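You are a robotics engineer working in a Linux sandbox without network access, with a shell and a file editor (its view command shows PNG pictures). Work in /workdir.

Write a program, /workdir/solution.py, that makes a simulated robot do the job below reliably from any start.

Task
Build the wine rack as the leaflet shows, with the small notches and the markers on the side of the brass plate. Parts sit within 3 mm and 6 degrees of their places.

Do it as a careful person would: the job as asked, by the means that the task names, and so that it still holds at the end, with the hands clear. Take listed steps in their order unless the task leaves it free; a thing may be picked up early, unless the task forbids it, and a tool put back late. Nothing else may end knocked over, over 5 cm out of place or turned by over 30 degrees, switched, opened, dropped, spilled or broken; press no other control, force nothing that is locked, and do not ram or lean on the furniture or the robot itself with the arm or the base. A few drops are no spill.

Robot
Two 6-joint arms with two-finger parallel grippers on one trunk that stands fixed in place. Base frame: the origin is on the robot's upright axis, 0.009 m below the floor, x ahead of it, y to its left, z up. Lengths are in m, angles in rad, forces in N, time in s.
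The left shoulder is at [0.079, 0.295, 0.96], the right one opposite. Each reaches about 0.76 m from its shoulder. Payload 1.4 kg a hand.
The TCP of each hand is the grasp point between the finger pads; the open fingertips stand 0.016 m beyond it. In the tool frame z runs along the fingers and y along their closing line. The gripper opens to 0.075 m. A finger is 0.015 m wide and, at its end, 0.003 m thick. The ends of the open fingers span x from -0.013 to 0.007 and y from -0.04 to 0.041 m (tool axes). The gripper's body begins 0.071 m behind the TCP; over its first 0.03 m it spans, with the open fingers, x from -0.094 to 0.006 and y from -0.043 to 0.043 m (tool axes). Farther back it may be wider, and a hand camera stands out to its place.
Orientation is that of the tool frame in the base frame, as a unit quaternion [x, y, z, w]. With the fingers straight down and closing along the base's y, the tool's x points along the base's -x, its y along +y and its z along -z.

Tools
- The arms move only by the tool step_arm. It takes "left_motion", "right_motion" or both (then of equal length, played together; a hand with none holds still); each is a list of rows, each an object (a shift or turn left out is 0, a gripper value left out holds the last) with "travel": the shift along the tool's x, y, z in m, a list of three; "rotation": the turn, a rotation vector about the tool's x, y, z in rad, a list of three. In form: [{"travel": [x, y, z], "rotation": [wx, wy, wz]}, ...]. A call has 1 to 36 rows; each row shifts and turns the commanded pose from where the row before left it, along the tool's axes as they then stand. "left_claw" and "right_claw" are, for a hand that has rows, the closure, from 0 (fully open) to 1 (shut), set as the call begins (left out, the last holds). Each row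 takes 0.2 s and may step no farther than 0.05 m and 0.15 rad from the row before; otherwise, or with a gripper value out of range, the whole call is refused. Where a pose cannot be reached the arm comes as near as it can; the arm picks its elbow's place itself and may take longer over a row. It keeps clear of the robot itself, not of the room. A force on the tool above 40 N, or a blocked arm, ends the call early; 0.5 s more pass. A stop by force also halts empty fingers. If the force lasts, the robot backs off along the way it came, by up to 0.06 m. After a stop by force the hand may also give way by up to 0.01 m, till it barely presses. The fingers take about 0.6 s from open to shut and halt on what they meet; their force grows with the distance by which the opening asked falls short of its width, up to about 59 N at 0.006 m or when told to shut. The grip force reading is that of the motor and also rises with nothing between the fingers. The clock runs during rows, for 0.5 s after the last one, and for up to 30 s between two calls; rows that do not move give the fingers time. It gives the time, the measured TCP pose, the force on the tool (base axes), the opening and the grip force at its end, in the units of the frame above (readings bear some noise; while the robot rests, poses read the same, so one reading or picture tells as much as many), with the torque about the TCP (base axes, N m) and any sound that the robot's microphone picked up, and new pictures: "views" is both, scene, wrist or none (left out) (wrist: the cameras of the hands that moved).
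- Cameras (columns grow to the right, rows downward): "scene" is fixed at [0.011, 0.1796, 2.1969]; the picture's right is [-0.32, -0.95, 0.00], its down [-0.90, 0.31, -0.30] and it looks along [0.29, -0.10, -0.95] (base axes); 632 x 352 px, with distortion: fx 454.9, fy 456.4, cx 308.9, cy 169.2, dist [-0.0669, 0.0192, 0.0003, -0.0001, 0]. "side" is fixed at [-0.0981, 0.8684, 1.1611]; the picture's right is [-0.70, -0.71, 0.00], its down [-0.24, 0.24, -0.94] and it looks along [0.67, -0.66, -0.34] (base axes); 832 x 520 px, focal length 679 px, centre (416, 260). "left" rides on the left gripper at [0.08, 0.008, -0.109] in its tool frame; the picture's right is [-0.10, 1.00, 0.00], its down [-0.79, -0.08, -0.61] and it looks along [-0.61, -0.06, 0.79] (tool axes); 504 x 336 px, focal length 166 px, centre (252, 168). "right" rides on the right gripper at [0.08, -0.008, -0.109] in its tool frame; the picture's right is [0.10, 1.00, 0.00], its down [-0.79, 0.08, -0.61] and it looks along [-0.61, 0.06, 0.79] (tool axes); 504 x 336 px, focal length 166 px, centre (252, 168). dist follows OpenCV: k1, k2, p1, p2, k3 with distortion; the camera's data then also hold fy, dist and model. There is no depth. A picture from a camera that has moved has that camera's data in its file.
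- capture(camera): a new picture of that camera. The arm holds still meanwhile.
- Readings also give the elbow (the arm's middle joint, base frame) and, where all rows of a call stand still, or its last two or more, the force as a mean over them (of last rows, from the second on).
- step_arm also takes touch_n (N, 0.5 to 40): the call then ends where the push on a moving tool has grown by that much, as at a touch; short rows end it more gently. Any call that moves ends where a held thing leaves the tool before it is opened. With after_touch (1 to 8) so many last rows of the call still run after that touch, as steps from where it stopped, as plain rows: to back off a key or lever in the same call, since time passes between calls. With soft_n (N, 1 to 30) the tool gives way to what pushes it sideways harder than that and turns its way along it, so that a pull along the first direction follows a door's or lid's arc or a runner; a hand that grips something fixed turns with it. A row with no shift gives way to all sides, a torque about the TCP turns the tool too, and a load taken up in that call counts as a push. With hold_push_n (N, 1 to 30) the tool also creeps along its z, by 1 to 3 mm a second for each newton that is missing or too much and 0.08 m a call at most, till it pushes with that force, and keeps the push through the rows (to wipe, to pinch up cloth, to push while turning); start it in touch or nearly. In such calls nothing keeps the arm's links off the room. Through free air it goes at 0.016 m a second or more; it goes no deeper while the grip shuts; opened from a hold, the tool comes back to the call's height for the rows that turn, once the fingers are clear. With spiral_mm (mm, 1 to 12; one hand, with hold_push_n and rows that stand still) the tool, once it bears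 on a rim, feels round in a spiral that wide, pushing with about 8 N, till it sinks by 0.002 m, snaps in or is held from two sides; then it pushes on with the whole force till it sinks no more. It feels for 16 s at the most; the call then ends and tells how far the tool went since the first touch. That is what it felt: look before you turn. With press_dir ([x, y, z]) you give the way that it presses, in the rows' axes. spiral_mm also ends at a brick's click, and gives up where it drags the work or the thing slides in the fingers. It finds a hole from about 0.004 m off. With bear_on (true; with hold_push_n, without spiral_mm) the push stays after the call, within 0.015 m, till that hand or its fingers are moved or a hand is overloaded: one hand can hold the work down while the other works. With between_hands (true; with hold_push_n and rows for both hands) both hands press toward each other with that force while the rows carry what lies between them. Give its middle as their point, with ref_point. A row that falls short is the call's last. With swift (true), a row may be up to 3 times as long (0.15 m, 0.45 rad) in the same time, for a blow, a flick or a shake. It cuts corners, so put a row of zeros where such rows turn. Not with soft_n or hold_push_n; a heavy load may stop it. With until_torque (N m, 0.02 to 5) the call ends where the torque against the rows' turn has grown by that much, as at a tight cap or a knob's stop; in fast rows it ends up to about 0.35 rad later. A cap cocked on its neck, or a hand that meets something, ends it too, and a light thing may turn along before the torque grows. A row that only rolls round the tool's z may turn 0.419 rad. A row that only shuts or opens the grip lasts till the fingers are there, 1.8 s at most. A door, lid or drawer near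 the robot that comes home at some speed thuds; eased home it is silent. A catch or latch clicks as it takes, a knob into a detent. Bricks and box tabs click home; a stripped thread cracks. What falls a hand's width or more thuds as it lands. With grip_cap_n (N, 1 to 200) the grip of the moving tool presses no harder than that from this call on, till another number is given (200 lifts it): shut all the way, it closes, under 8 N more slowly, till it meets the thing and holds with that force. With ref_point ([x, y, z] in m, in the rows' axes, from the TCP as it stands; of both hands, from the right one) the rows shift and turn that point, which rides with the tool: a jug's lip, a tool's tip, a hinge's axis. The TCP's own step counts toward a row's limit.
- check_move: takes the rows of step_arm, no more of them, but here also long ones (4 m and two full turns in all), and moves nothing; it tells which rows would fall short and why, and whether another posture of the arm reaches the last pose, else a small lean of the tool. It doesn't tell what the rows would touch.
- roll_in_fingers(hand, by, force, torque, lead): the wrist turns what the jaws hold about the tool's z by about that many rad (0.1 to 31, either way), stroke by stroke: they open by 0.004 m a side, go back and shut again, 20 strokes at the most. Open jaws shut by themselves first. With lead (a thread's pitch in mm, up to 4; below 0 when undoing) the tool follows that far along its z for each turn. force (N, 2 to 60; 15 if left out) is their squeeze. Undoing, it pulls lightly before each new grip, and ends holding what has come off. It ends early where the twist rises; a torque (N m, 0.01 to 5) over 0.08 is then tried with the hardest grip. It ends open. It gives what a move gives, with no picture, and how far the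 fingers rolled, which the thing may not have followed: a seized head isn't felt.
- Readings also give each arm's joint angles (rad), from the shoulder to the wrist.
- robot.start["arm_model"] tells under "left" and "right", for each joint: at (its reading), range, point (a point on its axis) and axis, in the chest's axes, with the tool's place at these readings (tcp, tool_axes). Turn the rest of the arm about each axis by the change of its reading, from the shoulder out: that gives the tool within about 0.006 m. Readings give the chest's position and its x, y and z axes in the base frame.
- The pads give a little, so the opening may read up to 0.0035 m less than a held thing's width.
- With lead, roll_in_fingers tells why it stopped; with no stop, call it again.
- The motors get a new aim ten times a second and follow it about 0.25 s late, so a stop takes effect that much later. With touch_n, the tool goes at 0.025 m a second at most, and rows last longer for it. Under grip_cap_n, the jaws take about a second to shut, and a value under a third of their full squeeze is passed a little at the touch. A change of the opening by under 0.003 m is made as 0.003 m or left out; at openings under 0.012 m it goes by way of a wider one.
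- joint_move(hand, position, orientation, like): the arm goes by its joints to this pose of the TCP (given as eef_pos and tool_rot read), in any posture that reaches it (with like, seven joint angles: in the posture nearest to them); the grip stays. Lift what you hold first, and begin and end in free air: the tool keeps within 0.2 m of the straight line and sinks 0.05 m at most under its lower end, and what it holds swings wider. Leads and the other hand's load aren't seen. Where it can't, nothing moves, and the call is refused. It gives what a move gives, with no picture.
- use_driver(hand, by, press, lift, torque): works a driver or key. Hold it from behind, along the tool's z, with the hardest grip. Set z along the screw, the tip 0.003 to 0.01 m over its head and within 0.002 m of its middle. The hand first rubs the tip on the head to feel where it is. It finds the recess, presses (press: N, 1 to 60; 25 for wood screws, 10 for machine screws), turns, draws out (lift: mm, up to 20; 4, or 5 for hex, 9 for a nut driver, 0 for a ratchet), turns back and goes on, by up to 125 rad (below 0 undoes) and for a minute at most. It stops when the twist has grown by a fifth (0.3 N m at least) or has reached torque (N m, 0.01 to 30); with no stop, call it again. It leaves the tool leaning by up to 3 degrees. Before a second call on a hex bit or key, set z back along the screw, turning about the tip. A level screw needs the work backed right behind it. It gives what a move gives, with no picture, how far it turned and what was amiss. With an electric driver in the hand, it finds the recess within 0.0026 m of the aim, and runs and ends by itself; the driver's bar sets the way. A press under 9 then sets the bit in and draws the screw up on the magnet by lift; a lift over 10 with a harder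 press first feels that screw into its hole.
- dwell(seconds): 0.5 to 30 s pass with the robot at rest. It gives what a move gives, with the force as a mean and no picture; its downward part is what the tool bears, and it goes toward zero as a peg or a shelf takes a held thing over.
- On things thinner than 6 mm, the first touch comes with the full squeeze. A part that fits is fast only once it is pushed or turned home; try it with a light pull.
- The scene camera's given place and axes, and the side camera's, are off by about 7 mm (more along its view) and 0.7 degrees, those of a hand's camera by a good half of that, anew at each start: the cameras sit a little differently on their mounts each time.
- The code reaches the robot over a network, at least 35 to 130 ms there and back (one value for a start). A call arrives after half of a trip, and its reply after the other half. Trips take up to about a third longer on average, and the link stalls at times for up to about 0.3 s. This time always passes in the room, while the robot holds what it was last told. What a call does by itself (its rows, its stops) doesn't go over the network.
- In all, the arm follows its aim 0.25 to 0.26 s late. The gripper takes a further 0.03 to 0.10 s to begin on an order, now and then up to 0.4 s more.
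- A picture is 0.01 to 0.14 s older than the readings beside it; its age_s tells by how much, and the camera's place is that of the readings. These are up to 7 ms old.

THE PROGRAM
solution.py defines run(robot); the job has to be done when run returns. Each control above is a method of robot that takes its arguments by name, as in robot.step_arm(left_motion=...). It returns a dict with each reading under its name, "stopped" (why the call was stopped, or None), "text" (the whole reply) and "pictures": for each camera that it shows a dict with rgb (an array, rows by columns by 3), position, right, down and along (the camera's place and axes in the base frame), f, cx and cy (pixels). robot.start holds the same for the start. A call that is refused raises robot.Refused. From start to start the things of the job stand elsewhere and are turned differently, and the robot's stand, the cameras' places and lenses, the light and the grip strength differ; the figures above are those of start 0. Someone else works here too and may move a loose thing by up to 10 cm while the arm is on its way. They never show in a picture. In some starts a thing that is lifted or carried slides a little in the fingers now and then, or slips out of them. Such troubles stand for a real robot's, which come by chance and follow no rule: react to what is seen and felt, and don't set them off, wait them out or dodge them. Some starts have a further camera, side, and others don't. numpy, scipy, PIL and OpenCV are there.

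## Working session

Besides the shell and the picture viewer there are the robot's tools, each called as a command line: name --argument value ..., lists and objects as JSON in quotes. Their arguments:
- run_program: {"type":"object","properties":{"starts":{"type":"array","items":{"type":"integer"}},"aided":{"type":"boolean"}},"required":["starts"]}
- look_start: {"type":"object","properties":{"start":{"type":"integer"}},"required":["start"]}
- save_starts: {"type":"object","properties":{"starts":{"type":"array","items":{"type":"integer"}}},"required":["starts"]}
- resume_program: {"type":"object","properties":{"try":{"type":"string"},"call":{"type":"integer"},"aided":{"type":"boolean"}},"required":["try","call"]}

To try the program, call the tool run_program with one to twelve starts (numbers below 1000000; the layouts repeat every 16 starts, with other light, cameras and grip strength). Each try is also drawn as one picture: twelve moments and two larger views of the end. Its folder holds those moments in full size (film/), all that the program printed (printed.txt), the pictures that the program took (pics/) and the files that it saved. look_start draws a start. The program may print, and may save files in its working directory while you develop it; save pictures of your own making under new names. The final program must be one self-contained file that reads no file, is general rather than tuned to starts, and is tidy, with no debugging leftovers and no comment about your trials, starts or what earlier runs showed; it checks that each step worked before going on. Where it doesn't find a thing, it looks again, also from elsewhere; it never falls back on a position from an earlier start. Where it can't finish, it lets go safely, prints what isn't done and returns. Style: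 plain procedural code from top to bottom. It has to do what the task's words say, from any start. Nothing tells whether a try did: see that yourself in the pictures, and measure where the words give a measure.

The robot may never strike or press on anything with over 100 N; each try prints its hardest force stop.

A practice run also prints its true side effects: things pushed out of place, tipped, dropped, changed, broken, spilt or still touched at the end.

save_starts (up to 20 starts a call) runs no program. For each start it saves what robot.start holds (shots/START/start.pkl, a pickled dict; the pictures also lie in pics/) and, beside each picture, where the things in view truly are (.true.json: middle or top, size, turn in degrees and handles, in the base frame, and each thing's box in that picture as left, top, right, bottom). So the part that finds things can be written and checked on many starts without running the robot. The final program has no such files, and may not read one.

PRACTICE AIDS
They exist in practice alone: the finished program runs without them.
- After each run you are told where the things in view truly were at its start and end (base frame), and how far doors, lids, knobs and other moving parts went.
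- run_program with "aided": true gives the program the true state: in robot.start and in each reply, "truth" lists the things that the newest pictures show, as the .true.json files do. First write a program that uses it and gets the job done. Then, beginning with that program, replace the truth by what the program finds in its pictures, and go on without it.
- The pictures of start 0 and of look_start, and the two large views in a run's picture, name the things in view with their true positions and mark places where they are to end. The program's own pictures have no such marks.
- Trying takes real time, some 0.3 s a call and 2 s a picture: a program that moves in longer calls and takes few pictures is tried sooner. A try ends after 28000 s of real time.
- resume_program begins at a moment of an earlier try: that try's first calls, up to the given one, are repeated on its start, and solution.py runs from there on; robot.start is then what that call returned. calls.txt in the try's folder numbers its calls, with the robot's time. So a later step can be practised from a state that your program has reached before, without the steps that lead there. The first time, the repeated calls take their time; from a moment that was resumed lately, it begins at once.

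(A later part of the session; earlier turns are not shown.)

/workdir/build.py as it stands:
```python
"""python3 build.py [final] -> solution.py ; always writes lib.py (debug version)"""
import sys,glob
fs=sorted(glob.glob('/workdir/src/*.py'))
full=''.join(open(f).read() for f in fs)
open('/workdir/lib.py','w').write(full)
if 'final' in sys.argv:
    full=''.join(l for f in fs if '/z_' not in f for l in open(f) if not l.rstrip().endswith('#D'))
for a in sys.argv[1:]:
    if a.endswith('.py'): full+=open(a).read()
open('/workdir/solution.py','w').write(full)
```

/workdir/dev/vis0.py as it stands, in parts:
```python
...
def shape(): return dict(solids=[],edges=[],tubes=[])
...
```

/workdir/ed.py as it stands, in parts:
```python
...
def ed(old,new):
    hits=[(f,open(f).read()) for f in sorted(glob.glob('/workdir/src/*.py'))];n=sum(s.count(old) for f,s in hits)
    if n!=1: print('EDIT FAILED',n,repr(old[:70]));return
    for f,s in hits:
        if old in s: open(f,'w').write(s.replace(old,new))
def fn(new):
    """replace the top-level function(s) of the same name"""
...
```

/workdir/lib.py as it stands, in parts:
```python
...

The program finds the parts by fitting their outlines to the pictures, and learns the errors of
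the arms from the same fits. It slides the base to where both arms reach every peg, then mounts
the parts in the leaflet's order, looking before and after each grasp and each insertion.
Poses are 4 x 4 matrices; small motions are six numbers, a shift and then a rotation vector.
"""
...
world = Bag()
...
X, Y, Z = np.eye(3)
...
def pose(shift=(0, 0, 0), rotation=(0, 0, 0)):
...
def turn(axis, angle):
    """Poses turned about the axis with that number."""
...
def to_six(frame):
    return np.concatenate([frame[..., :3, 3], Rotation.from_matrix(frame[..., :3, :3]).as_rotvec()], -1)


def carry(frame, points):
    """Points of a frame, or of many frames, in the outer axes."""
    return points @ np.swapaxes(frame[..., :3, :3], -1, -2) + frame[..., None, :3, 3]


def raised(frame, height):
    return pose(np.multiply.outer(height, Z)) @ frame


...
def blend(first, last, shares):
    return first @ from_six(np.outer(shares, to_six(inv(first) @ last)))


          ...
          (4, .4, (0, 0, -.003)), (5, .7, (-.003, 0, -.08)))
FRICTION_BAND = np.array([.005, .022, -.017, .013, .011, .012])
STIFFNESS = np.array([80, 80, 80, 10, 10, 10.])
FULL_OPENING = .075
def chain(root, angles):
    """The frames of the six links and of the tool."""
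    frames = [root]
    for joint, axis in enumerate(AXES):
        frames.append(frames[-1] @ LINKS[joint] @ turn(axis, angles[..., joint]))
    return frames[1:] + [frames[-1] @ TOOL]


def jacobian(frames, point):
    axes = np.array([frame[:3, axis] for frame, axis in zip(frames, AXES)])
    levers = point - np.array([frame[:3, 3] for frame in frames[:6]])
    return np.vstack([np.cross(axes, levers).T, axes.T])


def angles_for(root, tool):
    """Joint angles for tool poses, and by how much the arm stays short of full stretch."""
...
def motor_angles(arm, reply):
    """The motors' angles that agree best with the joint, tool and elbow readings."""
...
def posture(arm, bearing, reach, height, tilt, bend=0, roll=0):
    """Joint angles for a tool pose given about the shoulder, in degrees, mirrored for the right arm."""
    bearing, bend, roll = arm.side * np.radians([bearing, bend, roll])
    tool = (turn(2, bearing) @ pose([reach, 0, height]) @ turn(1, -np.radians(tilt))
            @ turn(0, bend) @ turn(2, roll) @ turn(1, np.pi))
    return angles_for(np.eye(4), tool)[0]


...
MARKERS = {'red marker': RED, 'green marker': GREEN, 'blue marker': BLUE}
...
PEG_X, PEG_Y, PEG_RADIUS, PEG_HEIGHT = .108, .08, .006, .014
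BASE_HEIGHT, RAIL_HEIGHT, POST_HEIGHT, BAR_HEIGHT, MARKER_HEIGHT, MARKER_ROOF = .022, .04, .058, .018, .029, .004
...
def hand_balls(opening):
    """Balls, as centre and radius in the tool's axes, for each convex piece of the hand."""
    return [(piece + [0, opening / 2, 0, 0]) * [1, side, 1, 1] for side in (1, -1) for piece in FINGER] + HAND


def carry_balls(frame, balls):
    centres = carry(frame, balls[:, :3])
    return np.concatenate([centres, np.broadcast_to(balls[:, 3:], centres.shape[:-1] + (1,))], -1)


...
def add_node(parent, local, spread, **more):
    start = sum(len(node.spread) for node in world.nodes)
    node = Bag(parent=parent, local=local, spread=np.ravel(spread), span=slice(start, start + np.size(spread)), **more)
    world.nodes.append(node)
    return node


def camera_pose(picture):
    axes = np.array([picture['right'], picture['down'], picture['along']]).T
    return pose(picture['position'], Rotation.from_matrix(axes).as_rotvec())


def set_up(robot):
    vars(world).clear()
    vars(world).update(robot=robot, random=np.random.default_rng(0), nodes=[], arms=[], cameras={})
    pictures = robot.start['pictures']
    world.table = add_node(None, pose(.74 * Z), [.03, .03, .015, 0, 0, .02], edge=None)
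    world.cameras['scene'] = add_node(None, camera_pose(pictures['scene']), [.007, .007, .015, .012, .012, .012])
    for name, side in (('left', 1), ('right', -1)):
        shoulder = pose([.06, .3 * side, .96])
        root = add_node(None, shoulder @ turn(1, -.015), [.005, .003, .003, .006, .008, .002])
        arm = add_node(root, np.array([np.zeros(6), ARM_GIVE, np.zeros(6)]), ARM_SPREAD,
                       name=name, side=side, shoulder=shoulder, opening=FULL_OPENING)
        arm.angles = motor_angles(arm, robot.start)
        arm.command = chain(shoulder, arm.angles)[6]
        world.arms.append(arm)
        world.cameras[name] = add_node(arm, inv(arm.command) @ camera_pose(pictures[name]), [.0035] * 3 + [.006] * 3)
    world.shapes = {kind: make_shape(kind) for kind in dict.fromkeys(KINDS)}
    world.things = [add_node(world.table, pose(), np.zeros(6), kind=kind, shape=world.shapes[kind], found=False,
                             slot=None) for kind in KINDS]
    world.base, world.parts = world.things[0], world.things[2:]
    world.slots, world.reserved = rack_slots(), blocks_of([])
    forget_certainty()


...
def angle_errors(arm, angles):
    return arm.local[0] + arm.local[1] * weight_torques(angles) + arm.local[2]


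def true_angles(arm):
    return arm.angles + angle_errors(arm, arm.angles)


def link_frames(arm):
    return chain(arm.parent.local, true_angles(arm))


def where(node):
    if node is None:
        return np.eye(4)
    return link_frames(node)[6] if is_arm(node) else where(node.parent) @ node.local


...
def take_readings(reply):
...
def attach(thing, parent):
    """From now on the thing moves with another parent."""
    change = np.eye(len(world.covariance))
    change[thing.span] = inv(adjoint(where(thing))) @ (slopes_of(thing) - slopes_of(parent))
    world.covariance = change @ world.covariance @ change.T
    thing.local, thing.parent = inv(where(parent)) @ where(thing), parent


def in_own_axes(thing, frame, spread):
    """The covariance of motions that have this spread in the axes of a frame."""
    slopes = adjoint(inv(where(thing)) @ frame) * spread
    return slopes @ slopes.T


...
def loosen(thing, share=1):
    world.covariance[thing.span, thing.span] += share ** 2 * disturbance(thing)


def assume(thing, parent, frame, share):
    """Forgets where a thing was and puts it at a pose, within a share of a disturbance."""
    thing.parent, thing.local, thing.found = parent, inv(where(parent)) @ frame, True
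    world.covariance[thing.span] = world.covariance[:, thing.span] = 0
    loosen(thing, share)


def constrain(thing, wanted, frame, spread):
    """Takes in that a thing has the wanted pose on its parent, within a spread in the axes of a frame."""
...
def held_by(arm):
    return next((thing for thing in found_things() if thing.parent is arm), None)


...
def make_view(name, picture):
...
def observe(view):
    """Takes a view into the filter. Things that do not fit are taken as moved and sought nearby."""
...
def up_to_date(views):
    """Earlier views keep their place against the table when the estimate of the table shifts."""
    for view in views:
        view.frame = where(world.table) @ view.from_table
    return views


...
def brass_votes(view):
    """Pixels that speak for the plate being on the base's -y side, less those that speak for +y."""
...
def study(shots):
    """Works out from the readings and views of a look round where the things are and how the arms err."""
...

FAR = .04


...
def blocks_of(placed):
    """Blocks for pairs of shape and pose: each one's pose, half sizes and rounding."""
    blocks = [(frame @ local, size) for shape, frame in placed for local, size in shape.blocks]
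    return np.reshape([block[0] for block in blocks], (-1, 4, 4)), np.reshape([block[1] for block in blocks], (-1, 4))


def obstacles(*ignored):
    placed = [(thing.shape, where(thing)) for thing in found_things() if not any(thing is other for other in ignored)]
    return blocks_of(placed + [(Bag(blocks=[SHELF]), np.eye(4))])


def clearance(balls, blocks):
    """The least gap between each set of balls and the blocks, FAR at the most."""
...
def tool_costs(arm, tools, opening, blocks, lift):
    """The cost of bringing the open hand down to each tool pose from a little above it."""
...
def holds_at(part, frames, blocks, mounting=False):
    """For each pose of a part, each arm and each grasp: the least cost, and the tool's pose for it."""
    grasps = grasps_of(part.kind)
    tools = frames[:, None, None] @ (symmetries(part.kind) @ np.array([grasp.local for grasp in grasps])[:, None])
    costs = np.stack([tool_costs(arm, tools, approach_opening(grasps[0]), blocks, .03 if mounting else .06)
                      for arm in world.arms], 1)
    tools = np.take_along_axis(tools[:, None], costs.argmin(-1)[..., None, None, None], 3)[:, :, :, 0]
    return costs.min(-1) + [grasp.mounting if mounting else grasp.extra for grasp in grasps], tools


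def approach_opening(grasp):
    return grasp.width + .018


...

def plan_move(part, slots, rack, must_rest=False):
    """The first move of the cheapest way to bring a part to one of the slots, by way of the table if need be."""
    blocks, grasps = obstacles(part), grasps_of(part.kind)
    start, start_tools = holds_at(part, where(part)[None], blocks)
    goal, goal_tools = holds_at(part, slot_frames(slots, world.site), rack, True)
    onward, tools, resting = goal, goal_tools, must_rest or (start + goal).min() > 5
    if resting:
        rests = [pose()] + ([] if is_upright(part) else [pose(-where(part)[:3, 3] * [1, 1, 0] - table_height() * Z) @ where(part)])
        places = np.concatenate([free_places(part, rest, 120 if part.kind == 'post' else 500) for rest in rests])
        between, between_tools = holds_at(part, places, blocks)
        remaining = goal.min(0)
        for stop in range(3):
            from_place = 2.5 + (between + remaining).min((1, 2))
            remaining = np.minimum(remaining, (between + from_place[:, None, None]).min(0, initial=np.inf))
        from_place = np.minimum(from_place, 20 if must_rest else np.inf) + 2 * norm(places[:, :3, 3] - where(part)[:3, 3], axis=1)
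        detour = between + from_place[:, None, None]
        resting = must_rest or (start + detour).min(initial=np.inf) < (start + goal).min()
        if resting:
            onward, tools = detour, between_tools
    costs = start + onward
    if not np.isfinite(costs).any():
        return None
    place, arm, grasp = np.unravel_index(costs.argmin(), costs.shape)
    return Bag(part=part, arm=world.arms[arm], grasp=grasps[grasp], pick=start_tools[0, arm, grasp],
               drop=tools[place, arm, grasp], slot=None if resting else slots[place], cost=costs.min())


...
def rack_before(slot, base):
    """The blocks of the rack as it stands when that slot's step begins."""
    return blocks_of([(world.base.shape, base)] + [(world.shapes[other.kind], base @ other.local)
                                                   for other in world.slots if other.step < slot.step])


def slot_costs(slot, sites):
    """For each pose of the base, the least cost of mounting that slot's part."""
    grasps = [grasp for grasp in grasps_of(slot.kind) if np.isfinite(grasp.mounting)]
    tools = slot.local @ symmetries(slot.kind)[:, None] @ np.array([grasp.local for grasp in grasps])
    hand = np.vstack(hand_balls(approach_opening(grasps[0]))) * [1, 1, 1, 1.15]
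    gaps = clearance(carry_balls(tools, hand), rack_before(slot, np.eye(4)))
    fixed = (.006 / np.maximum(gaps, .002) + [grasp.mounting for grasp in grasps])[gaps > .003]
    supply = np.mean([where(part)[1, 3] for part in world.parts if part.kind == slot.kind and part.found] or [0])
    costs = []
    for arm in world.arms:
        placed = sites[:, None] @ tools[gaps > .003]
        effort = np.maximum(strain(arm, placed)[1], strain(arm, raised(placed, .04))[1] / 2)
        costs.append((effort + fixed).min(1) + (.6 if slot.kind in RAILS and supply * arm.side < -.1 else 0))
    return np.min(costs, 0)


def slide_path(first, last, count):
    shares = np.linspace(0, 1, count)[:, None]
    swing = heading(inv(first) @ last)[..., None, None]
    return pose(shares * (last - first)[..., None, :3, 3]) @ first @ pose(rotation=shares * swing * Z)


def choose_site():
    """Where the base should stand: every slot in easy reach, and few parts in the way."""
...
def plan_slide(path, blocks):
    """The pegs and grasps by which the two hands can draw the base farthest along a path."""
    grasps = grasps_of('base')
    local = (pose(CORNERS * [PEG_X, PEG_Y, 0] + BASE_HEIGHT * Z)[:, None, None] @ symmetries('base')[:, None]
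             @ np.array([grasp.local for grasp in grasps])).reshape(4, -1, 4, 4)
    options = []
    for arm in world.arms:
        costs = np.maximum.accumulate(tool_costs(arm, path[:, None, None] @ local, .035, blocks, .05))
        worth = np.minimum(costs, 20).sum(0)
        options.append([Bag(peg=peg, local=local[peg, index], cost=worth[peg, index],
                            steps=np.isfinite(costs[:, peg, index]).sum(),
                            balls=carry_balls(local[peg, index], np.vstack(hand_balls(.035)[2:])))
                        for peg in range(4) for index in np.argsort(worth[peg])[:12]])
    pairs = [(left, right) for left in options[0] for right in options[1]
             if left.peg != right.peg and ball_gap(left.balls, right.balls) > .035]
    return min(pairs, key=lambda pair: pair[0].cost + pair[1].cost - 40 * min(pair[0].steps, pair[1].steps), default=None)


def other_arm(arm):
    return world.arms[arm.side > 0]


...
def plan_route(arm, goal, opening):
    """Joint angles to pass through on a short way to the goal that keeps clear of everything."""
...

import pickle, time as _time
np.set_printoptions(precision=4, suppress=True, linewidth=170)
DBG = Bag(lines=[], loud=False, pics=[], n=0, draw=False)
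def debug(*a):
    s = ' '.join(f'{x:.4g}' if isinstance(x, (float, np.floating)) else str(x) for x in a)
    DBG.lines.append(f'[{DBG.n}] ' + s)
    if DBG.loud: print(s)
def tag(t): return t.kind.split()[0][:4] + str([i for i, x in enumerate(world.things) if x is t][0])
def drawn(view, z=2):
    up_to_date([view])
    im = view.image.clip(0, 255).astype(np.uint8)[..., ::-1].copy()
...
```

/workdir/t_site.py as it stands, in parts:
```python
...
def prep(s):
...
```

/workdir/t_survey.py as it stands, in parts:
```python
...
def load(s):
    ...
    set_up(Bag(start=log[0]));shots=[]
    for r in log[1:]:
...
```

```bash
cd /workdir && cat > src/g_move.py <<'EOF'


# ---------------------------------------------------------------- moving the arms

PARKED = (40, .19, .07, 10)


def step(arms, paths, **options):
    """Takes arms through sets of motor angles, one row to a set, and tells whether they went all the way."""
    for first in range(0, len(paths[0]), 36):
        for arm, path in zip(arms, paths):
            angles = np.vstack([arm.command, path[first:first + 36]])
            tools, arm.command = chain(arm.shoulder, angles)[6], angles[-1]
            options[arm.name + '_motion'] = [{'travel': row[:3].tolist(), 'rotation': row[3:].tolist()}
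                                             for row in to_six(inv(tools[:-1]) @ tools[1:])]
        reply = world.robot.step_arm(**options)
        take_readings(reply)
        if reply['stopped']:
            debug('STOPPED', reply['stopped'])  #D
            for arm in arms:
                arm.command = arm.angles
            return False
    return True


def set_opening(arm, opening):
    step([arm], [np.tile(arm.command, (3, 1))], **{arm.name + '_claw': 1 - min(opening / FULL_OPENING, 1)})


def motor_goal(arm, angles):
    return angles - angle_errors(arm, angles - arm.local[0])


def travel(arm, goal):
    """Moves through free air to these joint angles."""
    route = plan_route(arm, goal, arm.opening)
    if route is None:
        debug('NO ROUTE', arm.name, goal)  #D
        return False
    stops = [arm.command] + [motor_goal(arm, angles) for angles in route[1:]]
    path = np.vstack([np.linspace(first, last, 60) for first, last in zip(stops, stops[1:])])
    tools = chain(arm.shoulder, path)[6]
    moves = to_six(inv(tools[:-1]) @ tools[1:])
    rows = np.cumsum(np.maximum(norm(moves[:, :3], axis=1) / .022, norm(moves[:, 3:], axis=1) / .075))
    shares = np.linspace(0, 1, int(rows[-1]) + 3)[1:]
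    shares -= .06 * np.sin(2 * np.pi * shares)
    return step([arm], [path[1 + np.searchsorted(rows, shares * rows[-1] - 1e-9)]])


def travel_to(arm, tool):
    return travel(arm, angles_for(arm.parent.local, tool)[0])


def park(arm):
    goal = posture(arm, *PARKED)
    return abs(true_angles(arm) - goal).max() < .1 or travel(arm, goal)


def shaken(path):
    """A path with a tremor that dies away at its end, which keeps the joints from sticking."""
    sizes = np.r_[np.full(len(path), 2.2), np.linspace(2.5, .8, 12), 0]
    signs = (-1) ** np.arange(len(sizes))
    return np.vstack([path, np.tile(path[-1], (13, 1))]) + np.outer(sizes * signs, FRICTION_BAND)


def straight_path(arm, tool, spacing):
    first = chain(arm.shoulder, arm.command)[6]
    last = chain(arm.shoulder, motor_goal(arm, angles_for(arm.parent.local, tool)[0]))[6]
    count = int(norm(to_six(inv(first) @ last) * np.repeat([1, .1], 3)) / spacing) + 2
    return angles_for(arm.shoulder, blend(first, last, np.linspace(0, 1, count)[1:]))[0]


def ease(arm, tool, spacing=.0035):
    return step([arm], [shaken(straight_path(arm, tool, spacing))])


def miss(arm, tool):
    """How far the fingertips, or the ends of the held part's foot, are from where that tool pose has them."""
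    part = held_by(arm)
    points = carry(part.local, np.outer((-1, 1), X) * part.shape.high) if part else .016 * Z[None]
    return norm((carry(tool, points) - carry(where(arm), points)) * [1, 1, .5], axis=1).max()


def settle(arm, tool, tolerance):
    """Brings the hand to a pose in free air, learning by how much the arm trails its command."""
    for attempt in range(6):
        if miss(arm, tool) < tolerance:
            break
        if not ease(arm, tool):
            return False
        debug('   settle', round(1000 * miss(arm, tool), 1), np.round(1000 * (arm.angles - arm.command)))  #D
        arm.command = arm.command + .7 * (arm.angles - arm.command)
    return True


def relax(arm):
    return step([arm], [np.linspace(arm.command, arm.angles, 9)[1:]])


def press(arm, force):
    """Bears straight down with about that force, by leading each soft joint by its share of the torque."""
    frames = link_frames(arm)
    lead = -force * jacobian(frames, frames[6][:3, 3])[2] / STIFFNESS
    return step([arm], [shaken(np.linspace(arm.command, arm.angles + lead, 9)[1:])]) and relax(arm)


def photograph(name):
    reply = world.robot.capture(camera=name)
    take_readings(reply)
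    return reply, make_view(name, reply['pictures'][name])


def look(name):
    view = photograph(name)[1]
    debug_before(view)  #D
    observe(view)
    debug_after(view)  #D
    return view
EOF
cat > src/h_act.py <<'EOF'


# ---------------------------------------------------------------- handling parts

def reach_for(arm, thing, grip, width):
    """Lowers the open fingers round a thing, looking on the way, and shuts them. Tells whether they hold it."""
    set_opening(arm, approach_opening(width))
    if not travel_to(arm, raised(where(thing) @ grip, HOVER)):
        return False
    for height in (.03, 0):
        look(arm.name)
        tool = where(thing) @ grip
        if thing.amiss or miss(arm, raised(tool, where(arm)[2, 3] - tool[2, 3])) > .03:
            return False
        if not settle(arm, raised(tool, height), .002):
            return False
    set_opening(arm, 0)
    debug('grip', tag(thing), arm.opening)  #D
    return -.004 < arm.opening - width < .002


def pick_up(move):
    arm, part = move.arm, move.part
    if not reach_for(arm, part, move.grip, move.width):
        return False
    attach(part, arm)
    world.covariance[part.span, part.span] += in_own_axes(part, where(arm), [.0005, .004, .0005, .03, .005, .03])
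    constrain(part, where(arm) @ inv(move.grip), where(arm), [1, .0003, 1, .005, 1, .005])
    part.slot = None
    ease(arm, raised(where(arm), HOVER))
    return still_holds(arm)


def still_holds(arm):
    look(arm.name)
    return arm.opening > .008 and not held_by(arm).amiss


def aim(move, height):
    """The tool pose that holds the part this high over its goal."""
    return raised(where(move.onto) @ move.goal, height) @ inv(move.part.local)


def height_over_goal(move):
    ends = np.outer((-.9, .9), X) * move.part.shape.high
    return (carry(where(move.part), ends) - carry(where(move.onto) @ move.goal, ends))[:, 2].max()


def let_go(arm, onto):
    part = held_by(arm)
    if part:
        attach(part, onto)
        loosen(part, .3)
    set_opening(arm, approach_opening(arm.opening))


def withdraw(arm, height):
    ease(arm, raised(where(arm), height))


def set_down(move):
    arm = move.arm
    if not (travel_to(arm, aim(move, HOVER)) and still_holds(arm) and settle(arm, aim(move, .008), .002)):
        return False
    ease(arm, aim(move, -.002), .002)
    press(arm, 3)
    debug('down', 1000 * height_over_goal(move))  #D
    let_go(arm, world.table)
    constrain(move.part, where(world.table) @ move.goal, pose(where(move.part)[:3, 3]), [1, 1, .0002, .002, .002, 1])
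    withdraw(arm, HOVER)
    look(arm.name)
    return not move.part.amiss


def mount(move):
    arm, part, lead = move.arm, move.part, lead_of(move.part.kind)
    if not (travel_to(arm, aim(move, lead + .025)) and still_holds(arm)):
        return False
    for attempt in range(5):
        for tolerance in (.0015, .001):
            if not (settle(arm, aim(move, lead + .004), tolerance) and still_holds(arm)):
                return False
        settle(arm, aim(move, lead + .004), .001)
        debug('above', 1000 * to_six(inv(where(move.onto) @ move.goal) @ where(part)))  #D
        ease(arm, aim(move, lead - .012), .0015)
        debug('eased', 1000 * to_six(inv(where(move.onto) @ move.goal) @ where(part)))  #D
        if height_over_goal(move) > lead - .004:
            press(arm, 3)
            debug('nudged', 1000 * to_six(inv(where(move.onto) @ move.goal) @ where(part)))  #D
        if height_over_goal(move) < lead - .004 or part.kind in MARKERS:
            break
    for force in (4, 8, 12, 18, 25):
        press(arm, force)
        look(arm.name)
        debug('pressed', force, 1000 * to_six(inv(where(move.onto) @ move.goal) @ where(part)))  #D
        if height_over_goal(move) < .0015:
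            break
    let_go(arm, world.base)
    part.slot = move.slot
    if part.kind not in MARKERS:
        constrain(part, where(world.base) @ move.goal, where(part), [.0004, .0004, .0003, .004, .004, .004])
    withdraw(arm, lead + .025)
    look(arm.name)
    debug('MOUNTED', tag(part), 1000 * to_six(inv(move.goal) @ part.local), part.match)  #D
    return not part.amiss


def carry_out(move):
    debug('MOVE', tag(move.part), move.arm.name, 'slot' if move.slot else 'table', move.cost, (where(move.onto) @ move.goal)[:3, 3])  #D
    park(other_arm(move.arm))
    return pick_up(move) and (mount(move) if move.slot else set_down(move))


def slide_base(path):
    """Draws the base along a path by two of its pegs, as far as the hands can follow."""
    holds = plan_slide(path, obstacles())
    count = min(hold.steps for hold in holds)
    debug('SLIDE', [(hold.peg, hold.steps, hold.cost) for hold in holds])  #D
    if all(reach_for(arm, world.base, hold.local, 2 * PEG_RADIUS) for arm, hold in zip(world.arms, holds)):
        grips = [inv(where(world.base)) @ where(arm) for arm in world.arms]
        frames = slide_path(where(world.base), path[count - 1], 59)
        paths = [np.array([motor_goal(arm, angles) for angles in angles_for(arm.parent.local, frames @ grip)[0]])
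                 for arm, grip in zip(world.arms, grips)]
        if step(world.arms, [shaken(path) for path in paths]):
            debug('lag', [np.round(1000 * (arm.angles - arm.command)) for arm in world.arms])  #D
            step(world.arms, [shaken(np.linspace(arm.command, 2 * arm.command - arm.angles, 10)) for arm in world.arms])
        for arm in world.arms:
            relax(arm)
        before = np.array([(where(world.base) @ grip)[:3, 3] for grip in grips]) * [1, 1, 0]
        after = np.array([where(arm)[:3, 3] for arm in world.arms]) * [1, 1, 0]
        swing = np.arctan2(*(after[1] - after[0])[1::-1]) - np.arctan2(*(before[1] - before[0])[1::-1])
        assume(world.base, world.table, pose(after.mean(0), swing * Z) @ pose(-before.mean(0)) @ where(world.base), 1)
    for arm in world.arms:
        set_opening(arm, .035)
        withdraw(arm, HOVER)
        look(arm.name)
    debug('slid', to_six(inv(world.site) @ where(world.base)))  #D
EOF
cat > src/i_run.py <<'EOF'


# ---------------------------------------------------------------- the job

LOOKOUTS = [(30, .3, .03, 20, 0, 0), (5, .42, .05, 35, 0, 15), (0, .3, 0, 5, -10, -60), (-35, .4, .03, 30, 0, 0),
            (-50, .29, 0, 5, 15, 50)]


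def look_round():
    for arm in world.arms:
        park(arm)
    shots = [photograph('scene')]
    for arm in world.arms:
        for lookout in LOOKOUTS:
            travel(arm, posture(arm, *lookout))
            world.robot.dwell(seconds=.5)
            shots.append(photograph(arm.name))
        park(arm)
    study(shots)
    if sum(brass_votes(view) for view in up_to_date([view for reply, view in shots])) < 0:
        assume(world.base, world.table, where(world.base) @ turn(2, np.pi), .3)


def loose_parts():
    return [part for part in world.parts if part.found and not part.slot]


def vacant_slots():
    return [slot for slot in world.slots if not any(part.slot is slot for part in world.parts)]


def bring_base():
    """Does the next thing toward having the base at its site. Tells whether it is there."""
    path = slide_path(where(world.base), world.site, 12)
    world.reserved = blocks_of([(world.base.shape, frame) for frame in path])
    blockers = [part for part in loose_parts() if clearance(carry_balls(where(part), part.shape.balls), world.reserved) < .02]
    for part in blockers:
        slots = [slot for slot in vacant_slots() if slot.kind == part.kind]
        move = plan_move(part, slots, rack_before(slots[0], world.site), True)
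        if move:
            carry_out(move)
            return False
    if norm(to_six(inv(world.site) @ where(world.base)) * np.repeat([1, .15], 3)) < .025:
        return True
    slide_base(path)
    return False


def next_move():
    world.site = where(world.base)
    world.reserved = blocks_of([(world.base.shape, world.site)])
    slots = [slot for slot in vacant_slots() if slot.step == vacant_slots()[0].step]
    slot = max(slots, key=lambda slot: (world.site @ slot.local)[0, 3])
    parts = [part for part in loose_parts() if part.kind == slot.kind]
    for direct in (True, False):
        moves = [plan_move(part, [slot], obstacles(part), direct=direct) for part in parts]
        moves = [move for move in moves if move and (move.cost < 5 or not direct)]
        if moves:
            return min(moves, key=lambda move: move.cost)
    return None


def run(robot):
    robot = debug_start(robot)  #D
    if not DBG.resumed:  #D
        set_up(robot)
        look_round()
        world.site, world.placed = choose_site(), False
    for turn_number in range(DBG.turns):
        debug_save()  #D
        if not vacant_slots():
            break
        if not world.placed:
            world.placed = bring_base()
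        elif not carry_out(next_move()):
            break
    debug_save()  #D
EOF
python3 - <<'EOF'
from ed import *
ed("""        arm.command = chain(shoulder, arm.angles)[6]
        world.arms.append(arm)
        world.cameras[name] = add_node(arm, inv(arm.command) @ camera_pose(pictures[name]), [.0035] * 3 + [.006] * 3)""",
"""        mounting = inv(chain(shoulder, arm.angles)[6]) @ camera_pose(pictures[name])
        world.arms.append(arm)
        world.cameras[name] = add_node(arm, mounting, [.0035] * 3 + [.006] * 3)""")
ed("arm.angles = motor_angles(arm, robot.start)","arm.angles = arm.command = motor_angles(arm, robot.start)")
ed("FAR = .04\n","FAR, HOVER = .04, .06\n")
fn('''def approach_opening(width):
    return max(width + .018, .035)


def lead_of(kind):
    """How far above its place a part first touches the rack."""
    return MARKER_HEIGHT - MARKER_ROOF if kind in MARKERS else PEG_HEIGHT
''')
ed("approach_opening(grasps[0]), blocks, .03 if mounting else .06)\n                      for arm","approach_opening(grasps[0].width), blocks, lift)\n                      for arm")
ed("    costs = np.stack([tool_costs(arm, tools, approach","    lift = lead_of(part.kind) + .025 if mounting else HOVER\n    costs = np.stack([tool_costs(arm, tools, approach")
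ed("hand_balls(approach_opening(grasps[0]))","hand_balls(approach_opening(grasps[0].width))")
ed("def plan_move(part, slots, rack, must_rest=False):","def plan_move(part, slots, rack, must_rest=False, direct=False):")
ed("must_rest or (start + goal).min() > 5","must_rest or (not direct and (start + goal).min() > 5)")
ed("""    return Bag(part=part, arm=world.arms[arm], grasp=grasps[grasp], pick=start_tools[0, arm, grasp],
               drop=tools[place, arm, grasp], slot=None if resting else slots[place], cost=costs.min())""",
"""    grip = inv(where(part)) @ start_tools[0, arm, grasp]
    goal = inv(where(world.table) if resting else world.site) @ tools[place, arm, grasp] @ inv(grip)
    return Bag(part=part, arm=world.arms[arm], width=grasps[grasp].width, grip=grip, goal=goal, cost=costs.min(),
               onto=world.table if resting else world.base, slot=None if resting else slots[place])""")
ed("path[:, None, None] @ local, .035, blocks, .05))","path[:, None, None] @ local, .035, blocks, HOVER))")
EOF
cat >> src/z_debug.py <<'EOF'
import os, json, traceback
DBG.resumed = False; DBG.turns = 100; DBG.truth = None; DBG.files = True; DBG.stamp = _time.time()
def debug_start(robot):
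    cfg = json.load(open('/workdir/cfg.json')) if os.path.exists('/workdir/cfg.json') else {}
    print('cfg', cfg, os.getcwd(), os.cpu_count())
    DBG.turns = cfg.get('turns', 100); DBG.log = open('log.txt', 'w', buffering=1); DBG.calls = open('calls.pkl', 'wb')
    def wrap(name):
        def call(**kw):
            reply = getattr(robot, name)(**kw); DBG.n += 1
            if reply.get('truth'): DBG.truth = reply['truth']
            if 'sound' in reply['text'].lower() or 'heard' in reply['text']: debug('SOUND', [l for l in reply['text'].split('\n') if 'sound' in l.lower() or 'heard' in l])
            pickle.dump((DBG.n, name, {k: v for k, v in kw.items() if 'motion' not in k}, [a.command for a in world.arms], {k: v for k, v in reply.items() if k != 'pictures'}), DBG.calls); DBG.calls.flush()
            return reply
        return call
    proxy = Bag(start=robot.start, Refused=robot.Refused, **{n: wrap(n) for n in ('step_arm', 'capture', 'dwell')})
    if robot.start['time_s'] > 0:
        w = pickle.load(open(cfg['state'], 'rb')); vars(world).update(w); world.robot = proxy; DBG.resumed = True; DBG.n = w['n']
    return proxy
def debug_dump(name, *more):
    w = dict(vars(world), robot=None, n=DBG.n)
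    pickle.dump((w, *more) if more else w, open(name, 'wb'))
def debug_save():
    debug('STATE', f'real {_time.time() - DBG.stamp:.0f}s cpu {_time.process_time():.0f}s')
    if DBG.files: debug_dump(f'state{DBG.n:04d}.pkl')
def debug_before(view):
    debug_dump(f'look{DBG.n:04d}.pkl', view.camera, view.image.astype(np.uint8), view.focal, view.centre)
def debug_after(view):
    cv2.imwrite(f'look{DBG.n:04d}.jpg', drawn(view), [cv2.IMWRITE_JPEG_QUALITY, 88])
    for a in world.arms:
        p = held_by(a)
        if p: debug('   held', tag(p), f's{p.shown:.0f} m{p.match:.2f} t{p.tinted:.2f}', np.round(1000 * p.local[:3, 3], 1), np.round(p.local[:3, 2], 3))
EOF
python3 - <<'EOF'
from ed import *
ed("    if DBG.loud: print(s)\n","    if DBG.loud: print(s)\n    if hasattr(DBG, 'log'): DBG.log.write(DBG.lines[-1] + '\\n')\n")
EOF
python3 build.py
cat > t_dry.py <<'EOF'
"""kinematic dry run"""
from t_site import *
import lib
G=Bag(min=1,moves=0)
def fstep(arms,paths,**o):
    for a,p in zip(arms,paths):
        T=chain(a.shoulder,np.vstack([a.command,p]))[6];s=to_six(inv(T[:-1])@T[1:])
        if norm(s[:,:3],axis=1).max()>.05 or norm(s[:,3:],axis=1).max()>.15: debug('ROW TOO LONG',norm(s[:,:3],axis=1).max(),norm(s[:,3:],axis=1).max())
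        a.command=a.angles=p[-1]
        if a.name+'_claw' in o:
            a.opening=(1-o[a.name+'_claw'])*.075
            if a.opening==0: a.opening=G.width
    return True
def flook(name):
    for t in world.things: t.amiss=False;t.match=1
rf=lib.reach_for
def freach(arm,thing,grip,width): G.width=width;return rf(arm,thing,grip,width)
lib.step=fstep;lib.look=flook;lib.reach_for=freach;lib.press=lambda a,f:True;lib.debug_start=lambda r:r
DBG.files=False;DBG.resumed=True
if __name__=='__main__':
  for s in map(int,sys.argv[1:]):
    prep(s);DBG.lines=[];DBG.turns=60;t=time.time()
    for a in world.arms: a.angles=a.command=motor_goal(a,posture(a,*PARKED))
    world.site,world.placed=choose_site(),False
    try: lib.run(None)
    except Exception: debug('EXC',traceback.format_exc()[-400:])
    open(f'v/dry{s}.txt','w').write('\n'.join(DBG.lines));c=lambda w:sum(w in l for l in DBG.lines)
    print(s,f'{time.time()-t:.0f}s','vacant',len(vacant_slots()),{w:c(w) for w in('MOVE',' table ','SLIDE','NO ROUTE','TOO LONG','EXC')},flush=True)
EOF
python3 t_dry.py 16 21; grep -v "settle\|above\|eased\|nudged\|pressed\|STATE\|grip\|MOUNTED\|down" v/dry16.txt
```

```text
added lead_of
16 7s vacant 0 {'MOVE': 25, ' table ': 6, 'SLIDE': 1, 'NO ROUTE': 2, 'TOO LONG': 8, 'EXC': 0}
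21 7s vacant 0 {'MOVE': 23, ' table ': 4, 'SLIDE': 1, 'NO ROUTE': 0, 'TOO LONG': 6, 'EXC': 0}
[0] site [ 0.5572  0.1444  0.7289  0.0004 -0.0007 -1.4096] [ 0.39    0.125   0.7289  0.      0.     -1.4096] 3.953 [0.8 0.8 0.7 0.5 0.6 0.5 0.7 0.5 0.6 0.7 0.5 0.6 0.6 0.8 0.7 0.9 0.9 0.5 0.7]
[0] MOVE post14 left table 4.18 [0.28   0.38   0.7289]
[0] MOVE red18 left table 5.15 [0.42   0.51   0.7281]
[0] MOVE gree19 left table 5.138 [0.36   0.47   0.7284]
[0] MOVE blue20 left table 5.367 [0.27  0.64  0.728]
[0] SLIDE [(0, np.int64(12), np.float64(22.501926890447226)), (2, np.int64(12), np.float64(27.20835734654672))]
[0] ROW TOO LONG 0.04365 0.1511
[0] ROW TOO LONG 0.04465 0.1511
[0] ROW TOO LONG 0.04112 0.1562
[0] lag [array([0., 0., 0., 0., 0., 0.]), array([0., 0., 0., 0., 0., 0.])]
[0] ROW TOO LONG 0.03577 0.1562
[0] ROW TOO LONG 0.03524 0.1561
[0] slid [ 0.     -0.     -0.001   0.0007 -0.0002  0.0001]
[0] MOVE bott6 left slot 1.173 [0.4689 0.1378 0.75  ]
[0] MOVE neck2 right slot 1.315 [0.3107 0.1122 0.7497]
[0] MOVE red18 left slot 1.073 [0.3106 0.1118 0.7647]
[0] MOVE post16 left slot 1.021 [0.4859 0.031  0.7898]
[0] MOVE post17 left slot 0.8378 [0.4508 0.2443 0.7897]
[0] MOVE post10 right slot 0.8224 [0.3275 0.0053 0.7895]
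[0] MOVE post14 left slot 0.8218 [0.2922 0.2182 0.7891]
[0] MOVE bott5 left slot 2.597 [0.4673 0.1375 0.8471]
[0] MOVE neck4 right slot 1.249 [0.3093 0.1117 0.8469]
[0] MOVE gree19 left slot 1.019 [0.3091 0.1115 0.8617]
[0] MOVE post11 right slot 1.118 [0.4844 0.0308 0.8868]
[0] MOVE post13 left slot 0.9208 [0.4493 0.2439 0.8866]
[0] MOVE post15 right slot 1.128 [0.3261 0.0048 0.8863]
[0] NO ROUTE left [ 0.6981 -0.2811  0.2784 -0.1719 -0.      0.    ]
[0] MOVE post12 right slot 1.411 [0.2909 0.2179 0.886 ]
[0] NO ROUTE left [ 0.6981 -0.2811  0.2784 -0.1719 -0.      0.    ]
[0] MOVE bott7 left table 4.467 [0.45   0.39   0.7259]
[0] MOVE bott7 left slot 1.281 [0.4663 0.1373 0.9442]
[0] MOVE neck3 right slot 1.395 [0.3082 0.1114 0.9439]
[0] MOVE blue20 left slot 1.155 [0.3081 0.1113 0.9588]
[0] MOVE top8 right slot 1.028 [0.4045 0.0177 0.9839]
[0] ROW TOO LONG 0.03226 0.1502
[0] ROW TOO LONG 0.03353 0.1502
[0] ROW TOO LONG 0.03312 0.1501
[0] MOVE top9 left table 5.018 [0.5    0.55   0.7256]
[0] MOVE top9 left slot 0.8561 [0.3693 0.2309 0.9838]
```

```bash
cd /workdir && python3 - <<'EOF'
from ed import *
ed("[.005, .022, -.017, .013, .011, .012]","[.005, .022, -.017, .013, .011, -.012]")
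fn('''def step(arms, paths, **options):
    """Takes arms through sets of motor angles, one row to a set, and tells whether they went all the way."""
    paths = np.array([np.vstack([arm.command, path]) for arm, path in zip(arms, paths)])
    while row_sizes(paths).max() > .98:
        long = np.flatnonzero(row_sizes(paths).max(0) > .98)
        paths = np.insert(paths, long + 1, (paths[:, long] + paths[:, long + 1]) / 2, axis=1)
    for first in range(0, paths.shape[1] - 1, 36):
        for arm, path in zip(arms, paths[:, first:first + 37]):
            arm.command = path[-1]
            options[arm.name + '_motion'] = [{'travel': row[:3], 'rotation': row[3:]} for row in rows_of(path).tolist()]
        reply = world.robot.step_arm(**options)
        take_readings(reply)
        if reply['stopped']:
            debug('STOPPED', reply['stopped'])  #D
            for arm in arms:
                arm.command = arm.angles
            return False
    return True
''')
ed('''def step(arms, paths, **options):''','''def rows_of(path):
    tools = chain(np.eye(4), path)[6]
    rows = inv(tools[..., :-1, :, :]) @ tools[..., 1:, :, :]
    return to_six(rows.reshape(-1, 4, 4)).reshape(rows.shape[:-2] + (6,))


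def row_sizes(path):
    """Each row's share of the longest that is allowed."""
    rows = rows_of(path)
    return np.maximum(norm(rows[..., :3], axis=-1) / .05, norm(rows[..., 3:], axis=-1) / .15)


def step(arms, paths, **options):''')
ed('''    tools = chain(arm.shoulder, path)[6]
    moves = to_six(inv(tools[:-1]) @ tools[1:])
    rows = np.cumsum(np.maximum(norm(moves[:, :3], axis=1) / .022, norm(moves[:, 3:], axis=1) / .075))
''','''    rows = np.cumsum(row_sizes(path) / .45)
''')
EOF
python3 build.py; echo '{"turns": 9}' > cfg.json
```

```text
(no output)
```

run_program --starts '[16]' --aided true

```text
start 16: the program crashed; ended at 7 s after 3 calls; force stops 0; side effects: none; picture: runs/012_start16/film.png
truly, at the start (base frame, m): wine rack base middle [0.563, 0.139, 0.748], turned -81.0 degrees; bottle rail middle [0.493, 0.308, 0.757], turned 9.0 degrees; neck rail middle [0.577, -0.042, 0.757], turned 6.0 degrees; red wine marker middle [0.33, 0.141, 0.745], turned -107.0 degrees; rack post middle [0.374, 0.216, 0.766], turned -124.0 degrees; rack post middle [0.275, 0.529, 0.766], turned 115.0 degrees; rack post middle [0.344, 0.552, 0.766], turned -137.0 degrees; rack post middle [0.301, 0.462, 0.766], turned 34.0 degrees; bottle rail middle [0.443, 0.347, 0.757], turned 10.0 degrees; neck rail middle [0.584, -0.105, 0.757], turned 4.0 degrees; green wine marker middle [0.401, 0.146, 0.745], turned -153.0 degrees; rack post middle [0.375, -0.069, 0.766], turned -14.0 degrees; rack post middle [0.521, -0.278, 0.766], turned -45.0 degrees; rack post middle [0.382, -0.213, 0.766], turned 139.0 degrees; rack post middle [0.692, -0.238, 0.766], turned -66.0 degrees; bottle rail middle [0.462, 0.429, 0.757], turned 24.0 degrees
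truly, at the end (base frame, m): wine rack base middle [0.563, 0.139, 0.748], turned -81.0 degrees; bottle rail middle [0.493, 0.308, 0.757], turned 9.0 degrees; neck rail middle [0.577, -0.042, 0.757], turned 6.0 degrees; red wine marker middle [0.33, 0.141, 0.745], turned -107.0 degrees; rack post middle [0.374, 0.216, 0.766], turned -124.0 degrees; rack post middle [0.275, 0.529, 0.766], turned 115.0 degrees; rack post middle [0.344, 0.552, 0.766], turned -137.0 degrees; rack post middle [0.301, 0.462, 0.766], turned 34.0 degrees; bottle rail middle [0.443, 0.347, 0.757], turned 10.0 degrees; neck rail middle [0.584, -0.105, 0.757], turned 4.0 degrees; green wine marker middle [0.401, 0.146, 0.745], turned -153.0 degrees; rack post middle [0.375, -0.069, 0.766], turned -14.0 degrees; rack post middle [0.521, -0.278, 0.766], turned -45.0 degrees; rack post middle [0.382, -0.213, 0.766], turned 139.0 degrees; rack post middle [0.692, -0.238, 0.766], turned -66.0 degrees; bottle rail middle [0.462, 0.429, 0.757], turned 24.0 degrees
cfg {'turns': 9} /workdir/runs/012_start16 2
Traceback (most recent call last):
  File "solution.py", line 1615, in run
    look_round()
    ~~~~~~~~~~^^
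  File "solution.py", line 1560, in look_round
    shots = [photograph('scene')]
             ~~~~~~~~~~^^^^^^^^^
  File "solution.py", line 1402, in photograph
    take_readings(reply)
    ~~~~~~~~~~~~~^^^^^^^
  File "solution.py", line 392, in take_readings
    angles = motor_angles(arm, reply)
  File "solution.py", line 139, in motor_angles
    read = np.array(reply[arm.name + '_joint angles'])[[0, 1, 3, 4, 5, 6]]
                    ~~~~~^^^^^^^^^^^^^^^^^^^^^^^^^^^^
KeyError: 'left_joint angles'
```

```bash
cd /workdir && python3 - <<'EOF'
from ed import *
fn('''def photograph(name):
    reply = world.robot.dwell(seconds=.5)
    take_readings(reply)
    return reply, make_view(name, world.robot.capture(camera=name)['pictures'][name])
''')
ed("            world.robot.dwell(seconds=.5)\n            shots","            shots")
ed("import pickle, time as _time\n","import pickle, time as _time\ncv2.setNumThreads(1)\n")
EOF
python3 build.py
```

```text
(no output)
```

run_program --starts '[16]' --aided true

```text
start 16: the program ran to its end; ended at 623 s after 234 calls; force stops 0; side effects: none; picture: runs/013_start16/film.png
truly, at the start (base frame, m): wine rack base middle [0.563, 0.139, 0.748], turned -81.0 degrees; bottle rail middle [0.493, 0.308, 0.757], turned 9.0 degrees; neck rail middle [0.577, -0.042, 0.757], turned 6.0 degrees; red wine marker middle [0.33, 0.141, 0.745], turned -107.0 degrees; rack post middle [0.374, 0.216, 0.766], turned -124.0 degrees; rack post middle [0.275, 0.529, 0.766], turned 115.0 degrees; rack post middle [0.344, 0.552, 0.766], turned -137.0 degrees; rack post middle [0.301, 0.462, 0.766], turned 34.0 degrees; bottle rail middle [0.443, 0.347, 0.757], turned 10.0 degrees; neck rail middle [0.584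, -0.105, 0.757], turned 4.0 degrees; green wine marker middle [0.401, 0.146, 0.745], turned -153.0 degrees; rack post middle [0.375, -0.069, 0.766], turned -14.0 degrees; rack post middle [0.521, -0.278, 0.766], turned -45.0 degrees; rack post middle [0.382, -0.213, 0.766], turned 139.0 degrees; rack post middle [0.692, -0.238, 0.766], turned -66.0 degrees; bottle rail middle [0.462, 0.429, 0.757], turned 24.0 degrees
truly, at the end (base frame, m): wine rack base middle [0.407, 0.116, 0.748], turned -85.0 degrees; bottle rail middle [0.493, 0.308, 0.757], turned 9.0 degrees; neck rail middle [0.577, -0.042, 0.757], turned 6.0 degrees; red wine marker middle [0.261, 0.598, 0.745], turned 125.0 degrees; rack post middle [0.359, 0.465, 0.766], turned -42.0 degrees; rack post middle [0.275, 0.529, 0.766], turned 115.0 degrees; rack post middle [0.344, 0.552, 0.766], turned -137.0 degrees; rack post middle [0.301, 0.462, 0.766], turned 34.0 degrees; bottle rail middle [0.443, 0.347, 0.757], turned 10.0 degrees; neck rail middle [0.584, -0.105, 0.757], turned 4.0 degrees; green wine marker middle [0.288, 0.387, 0.745], turned -89.0 degrees; rack post middle [0.39, -0.102, 0.742], turned 29.0 degrees; rack post middle [0.521, -0.278, 0.766], turned -45.0 degrees; rack post middle [0.382, -0.213, 0.766], turned 139.0 degrees; rack post middle [0.692, -0.238, 0.766], turned -66.0 degrees; bottle rail middle [0.486, 0.123, 0.779], turned -85.0 degrees
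cfg {'turns': 9} /workdir/runs/013_start16 2
```

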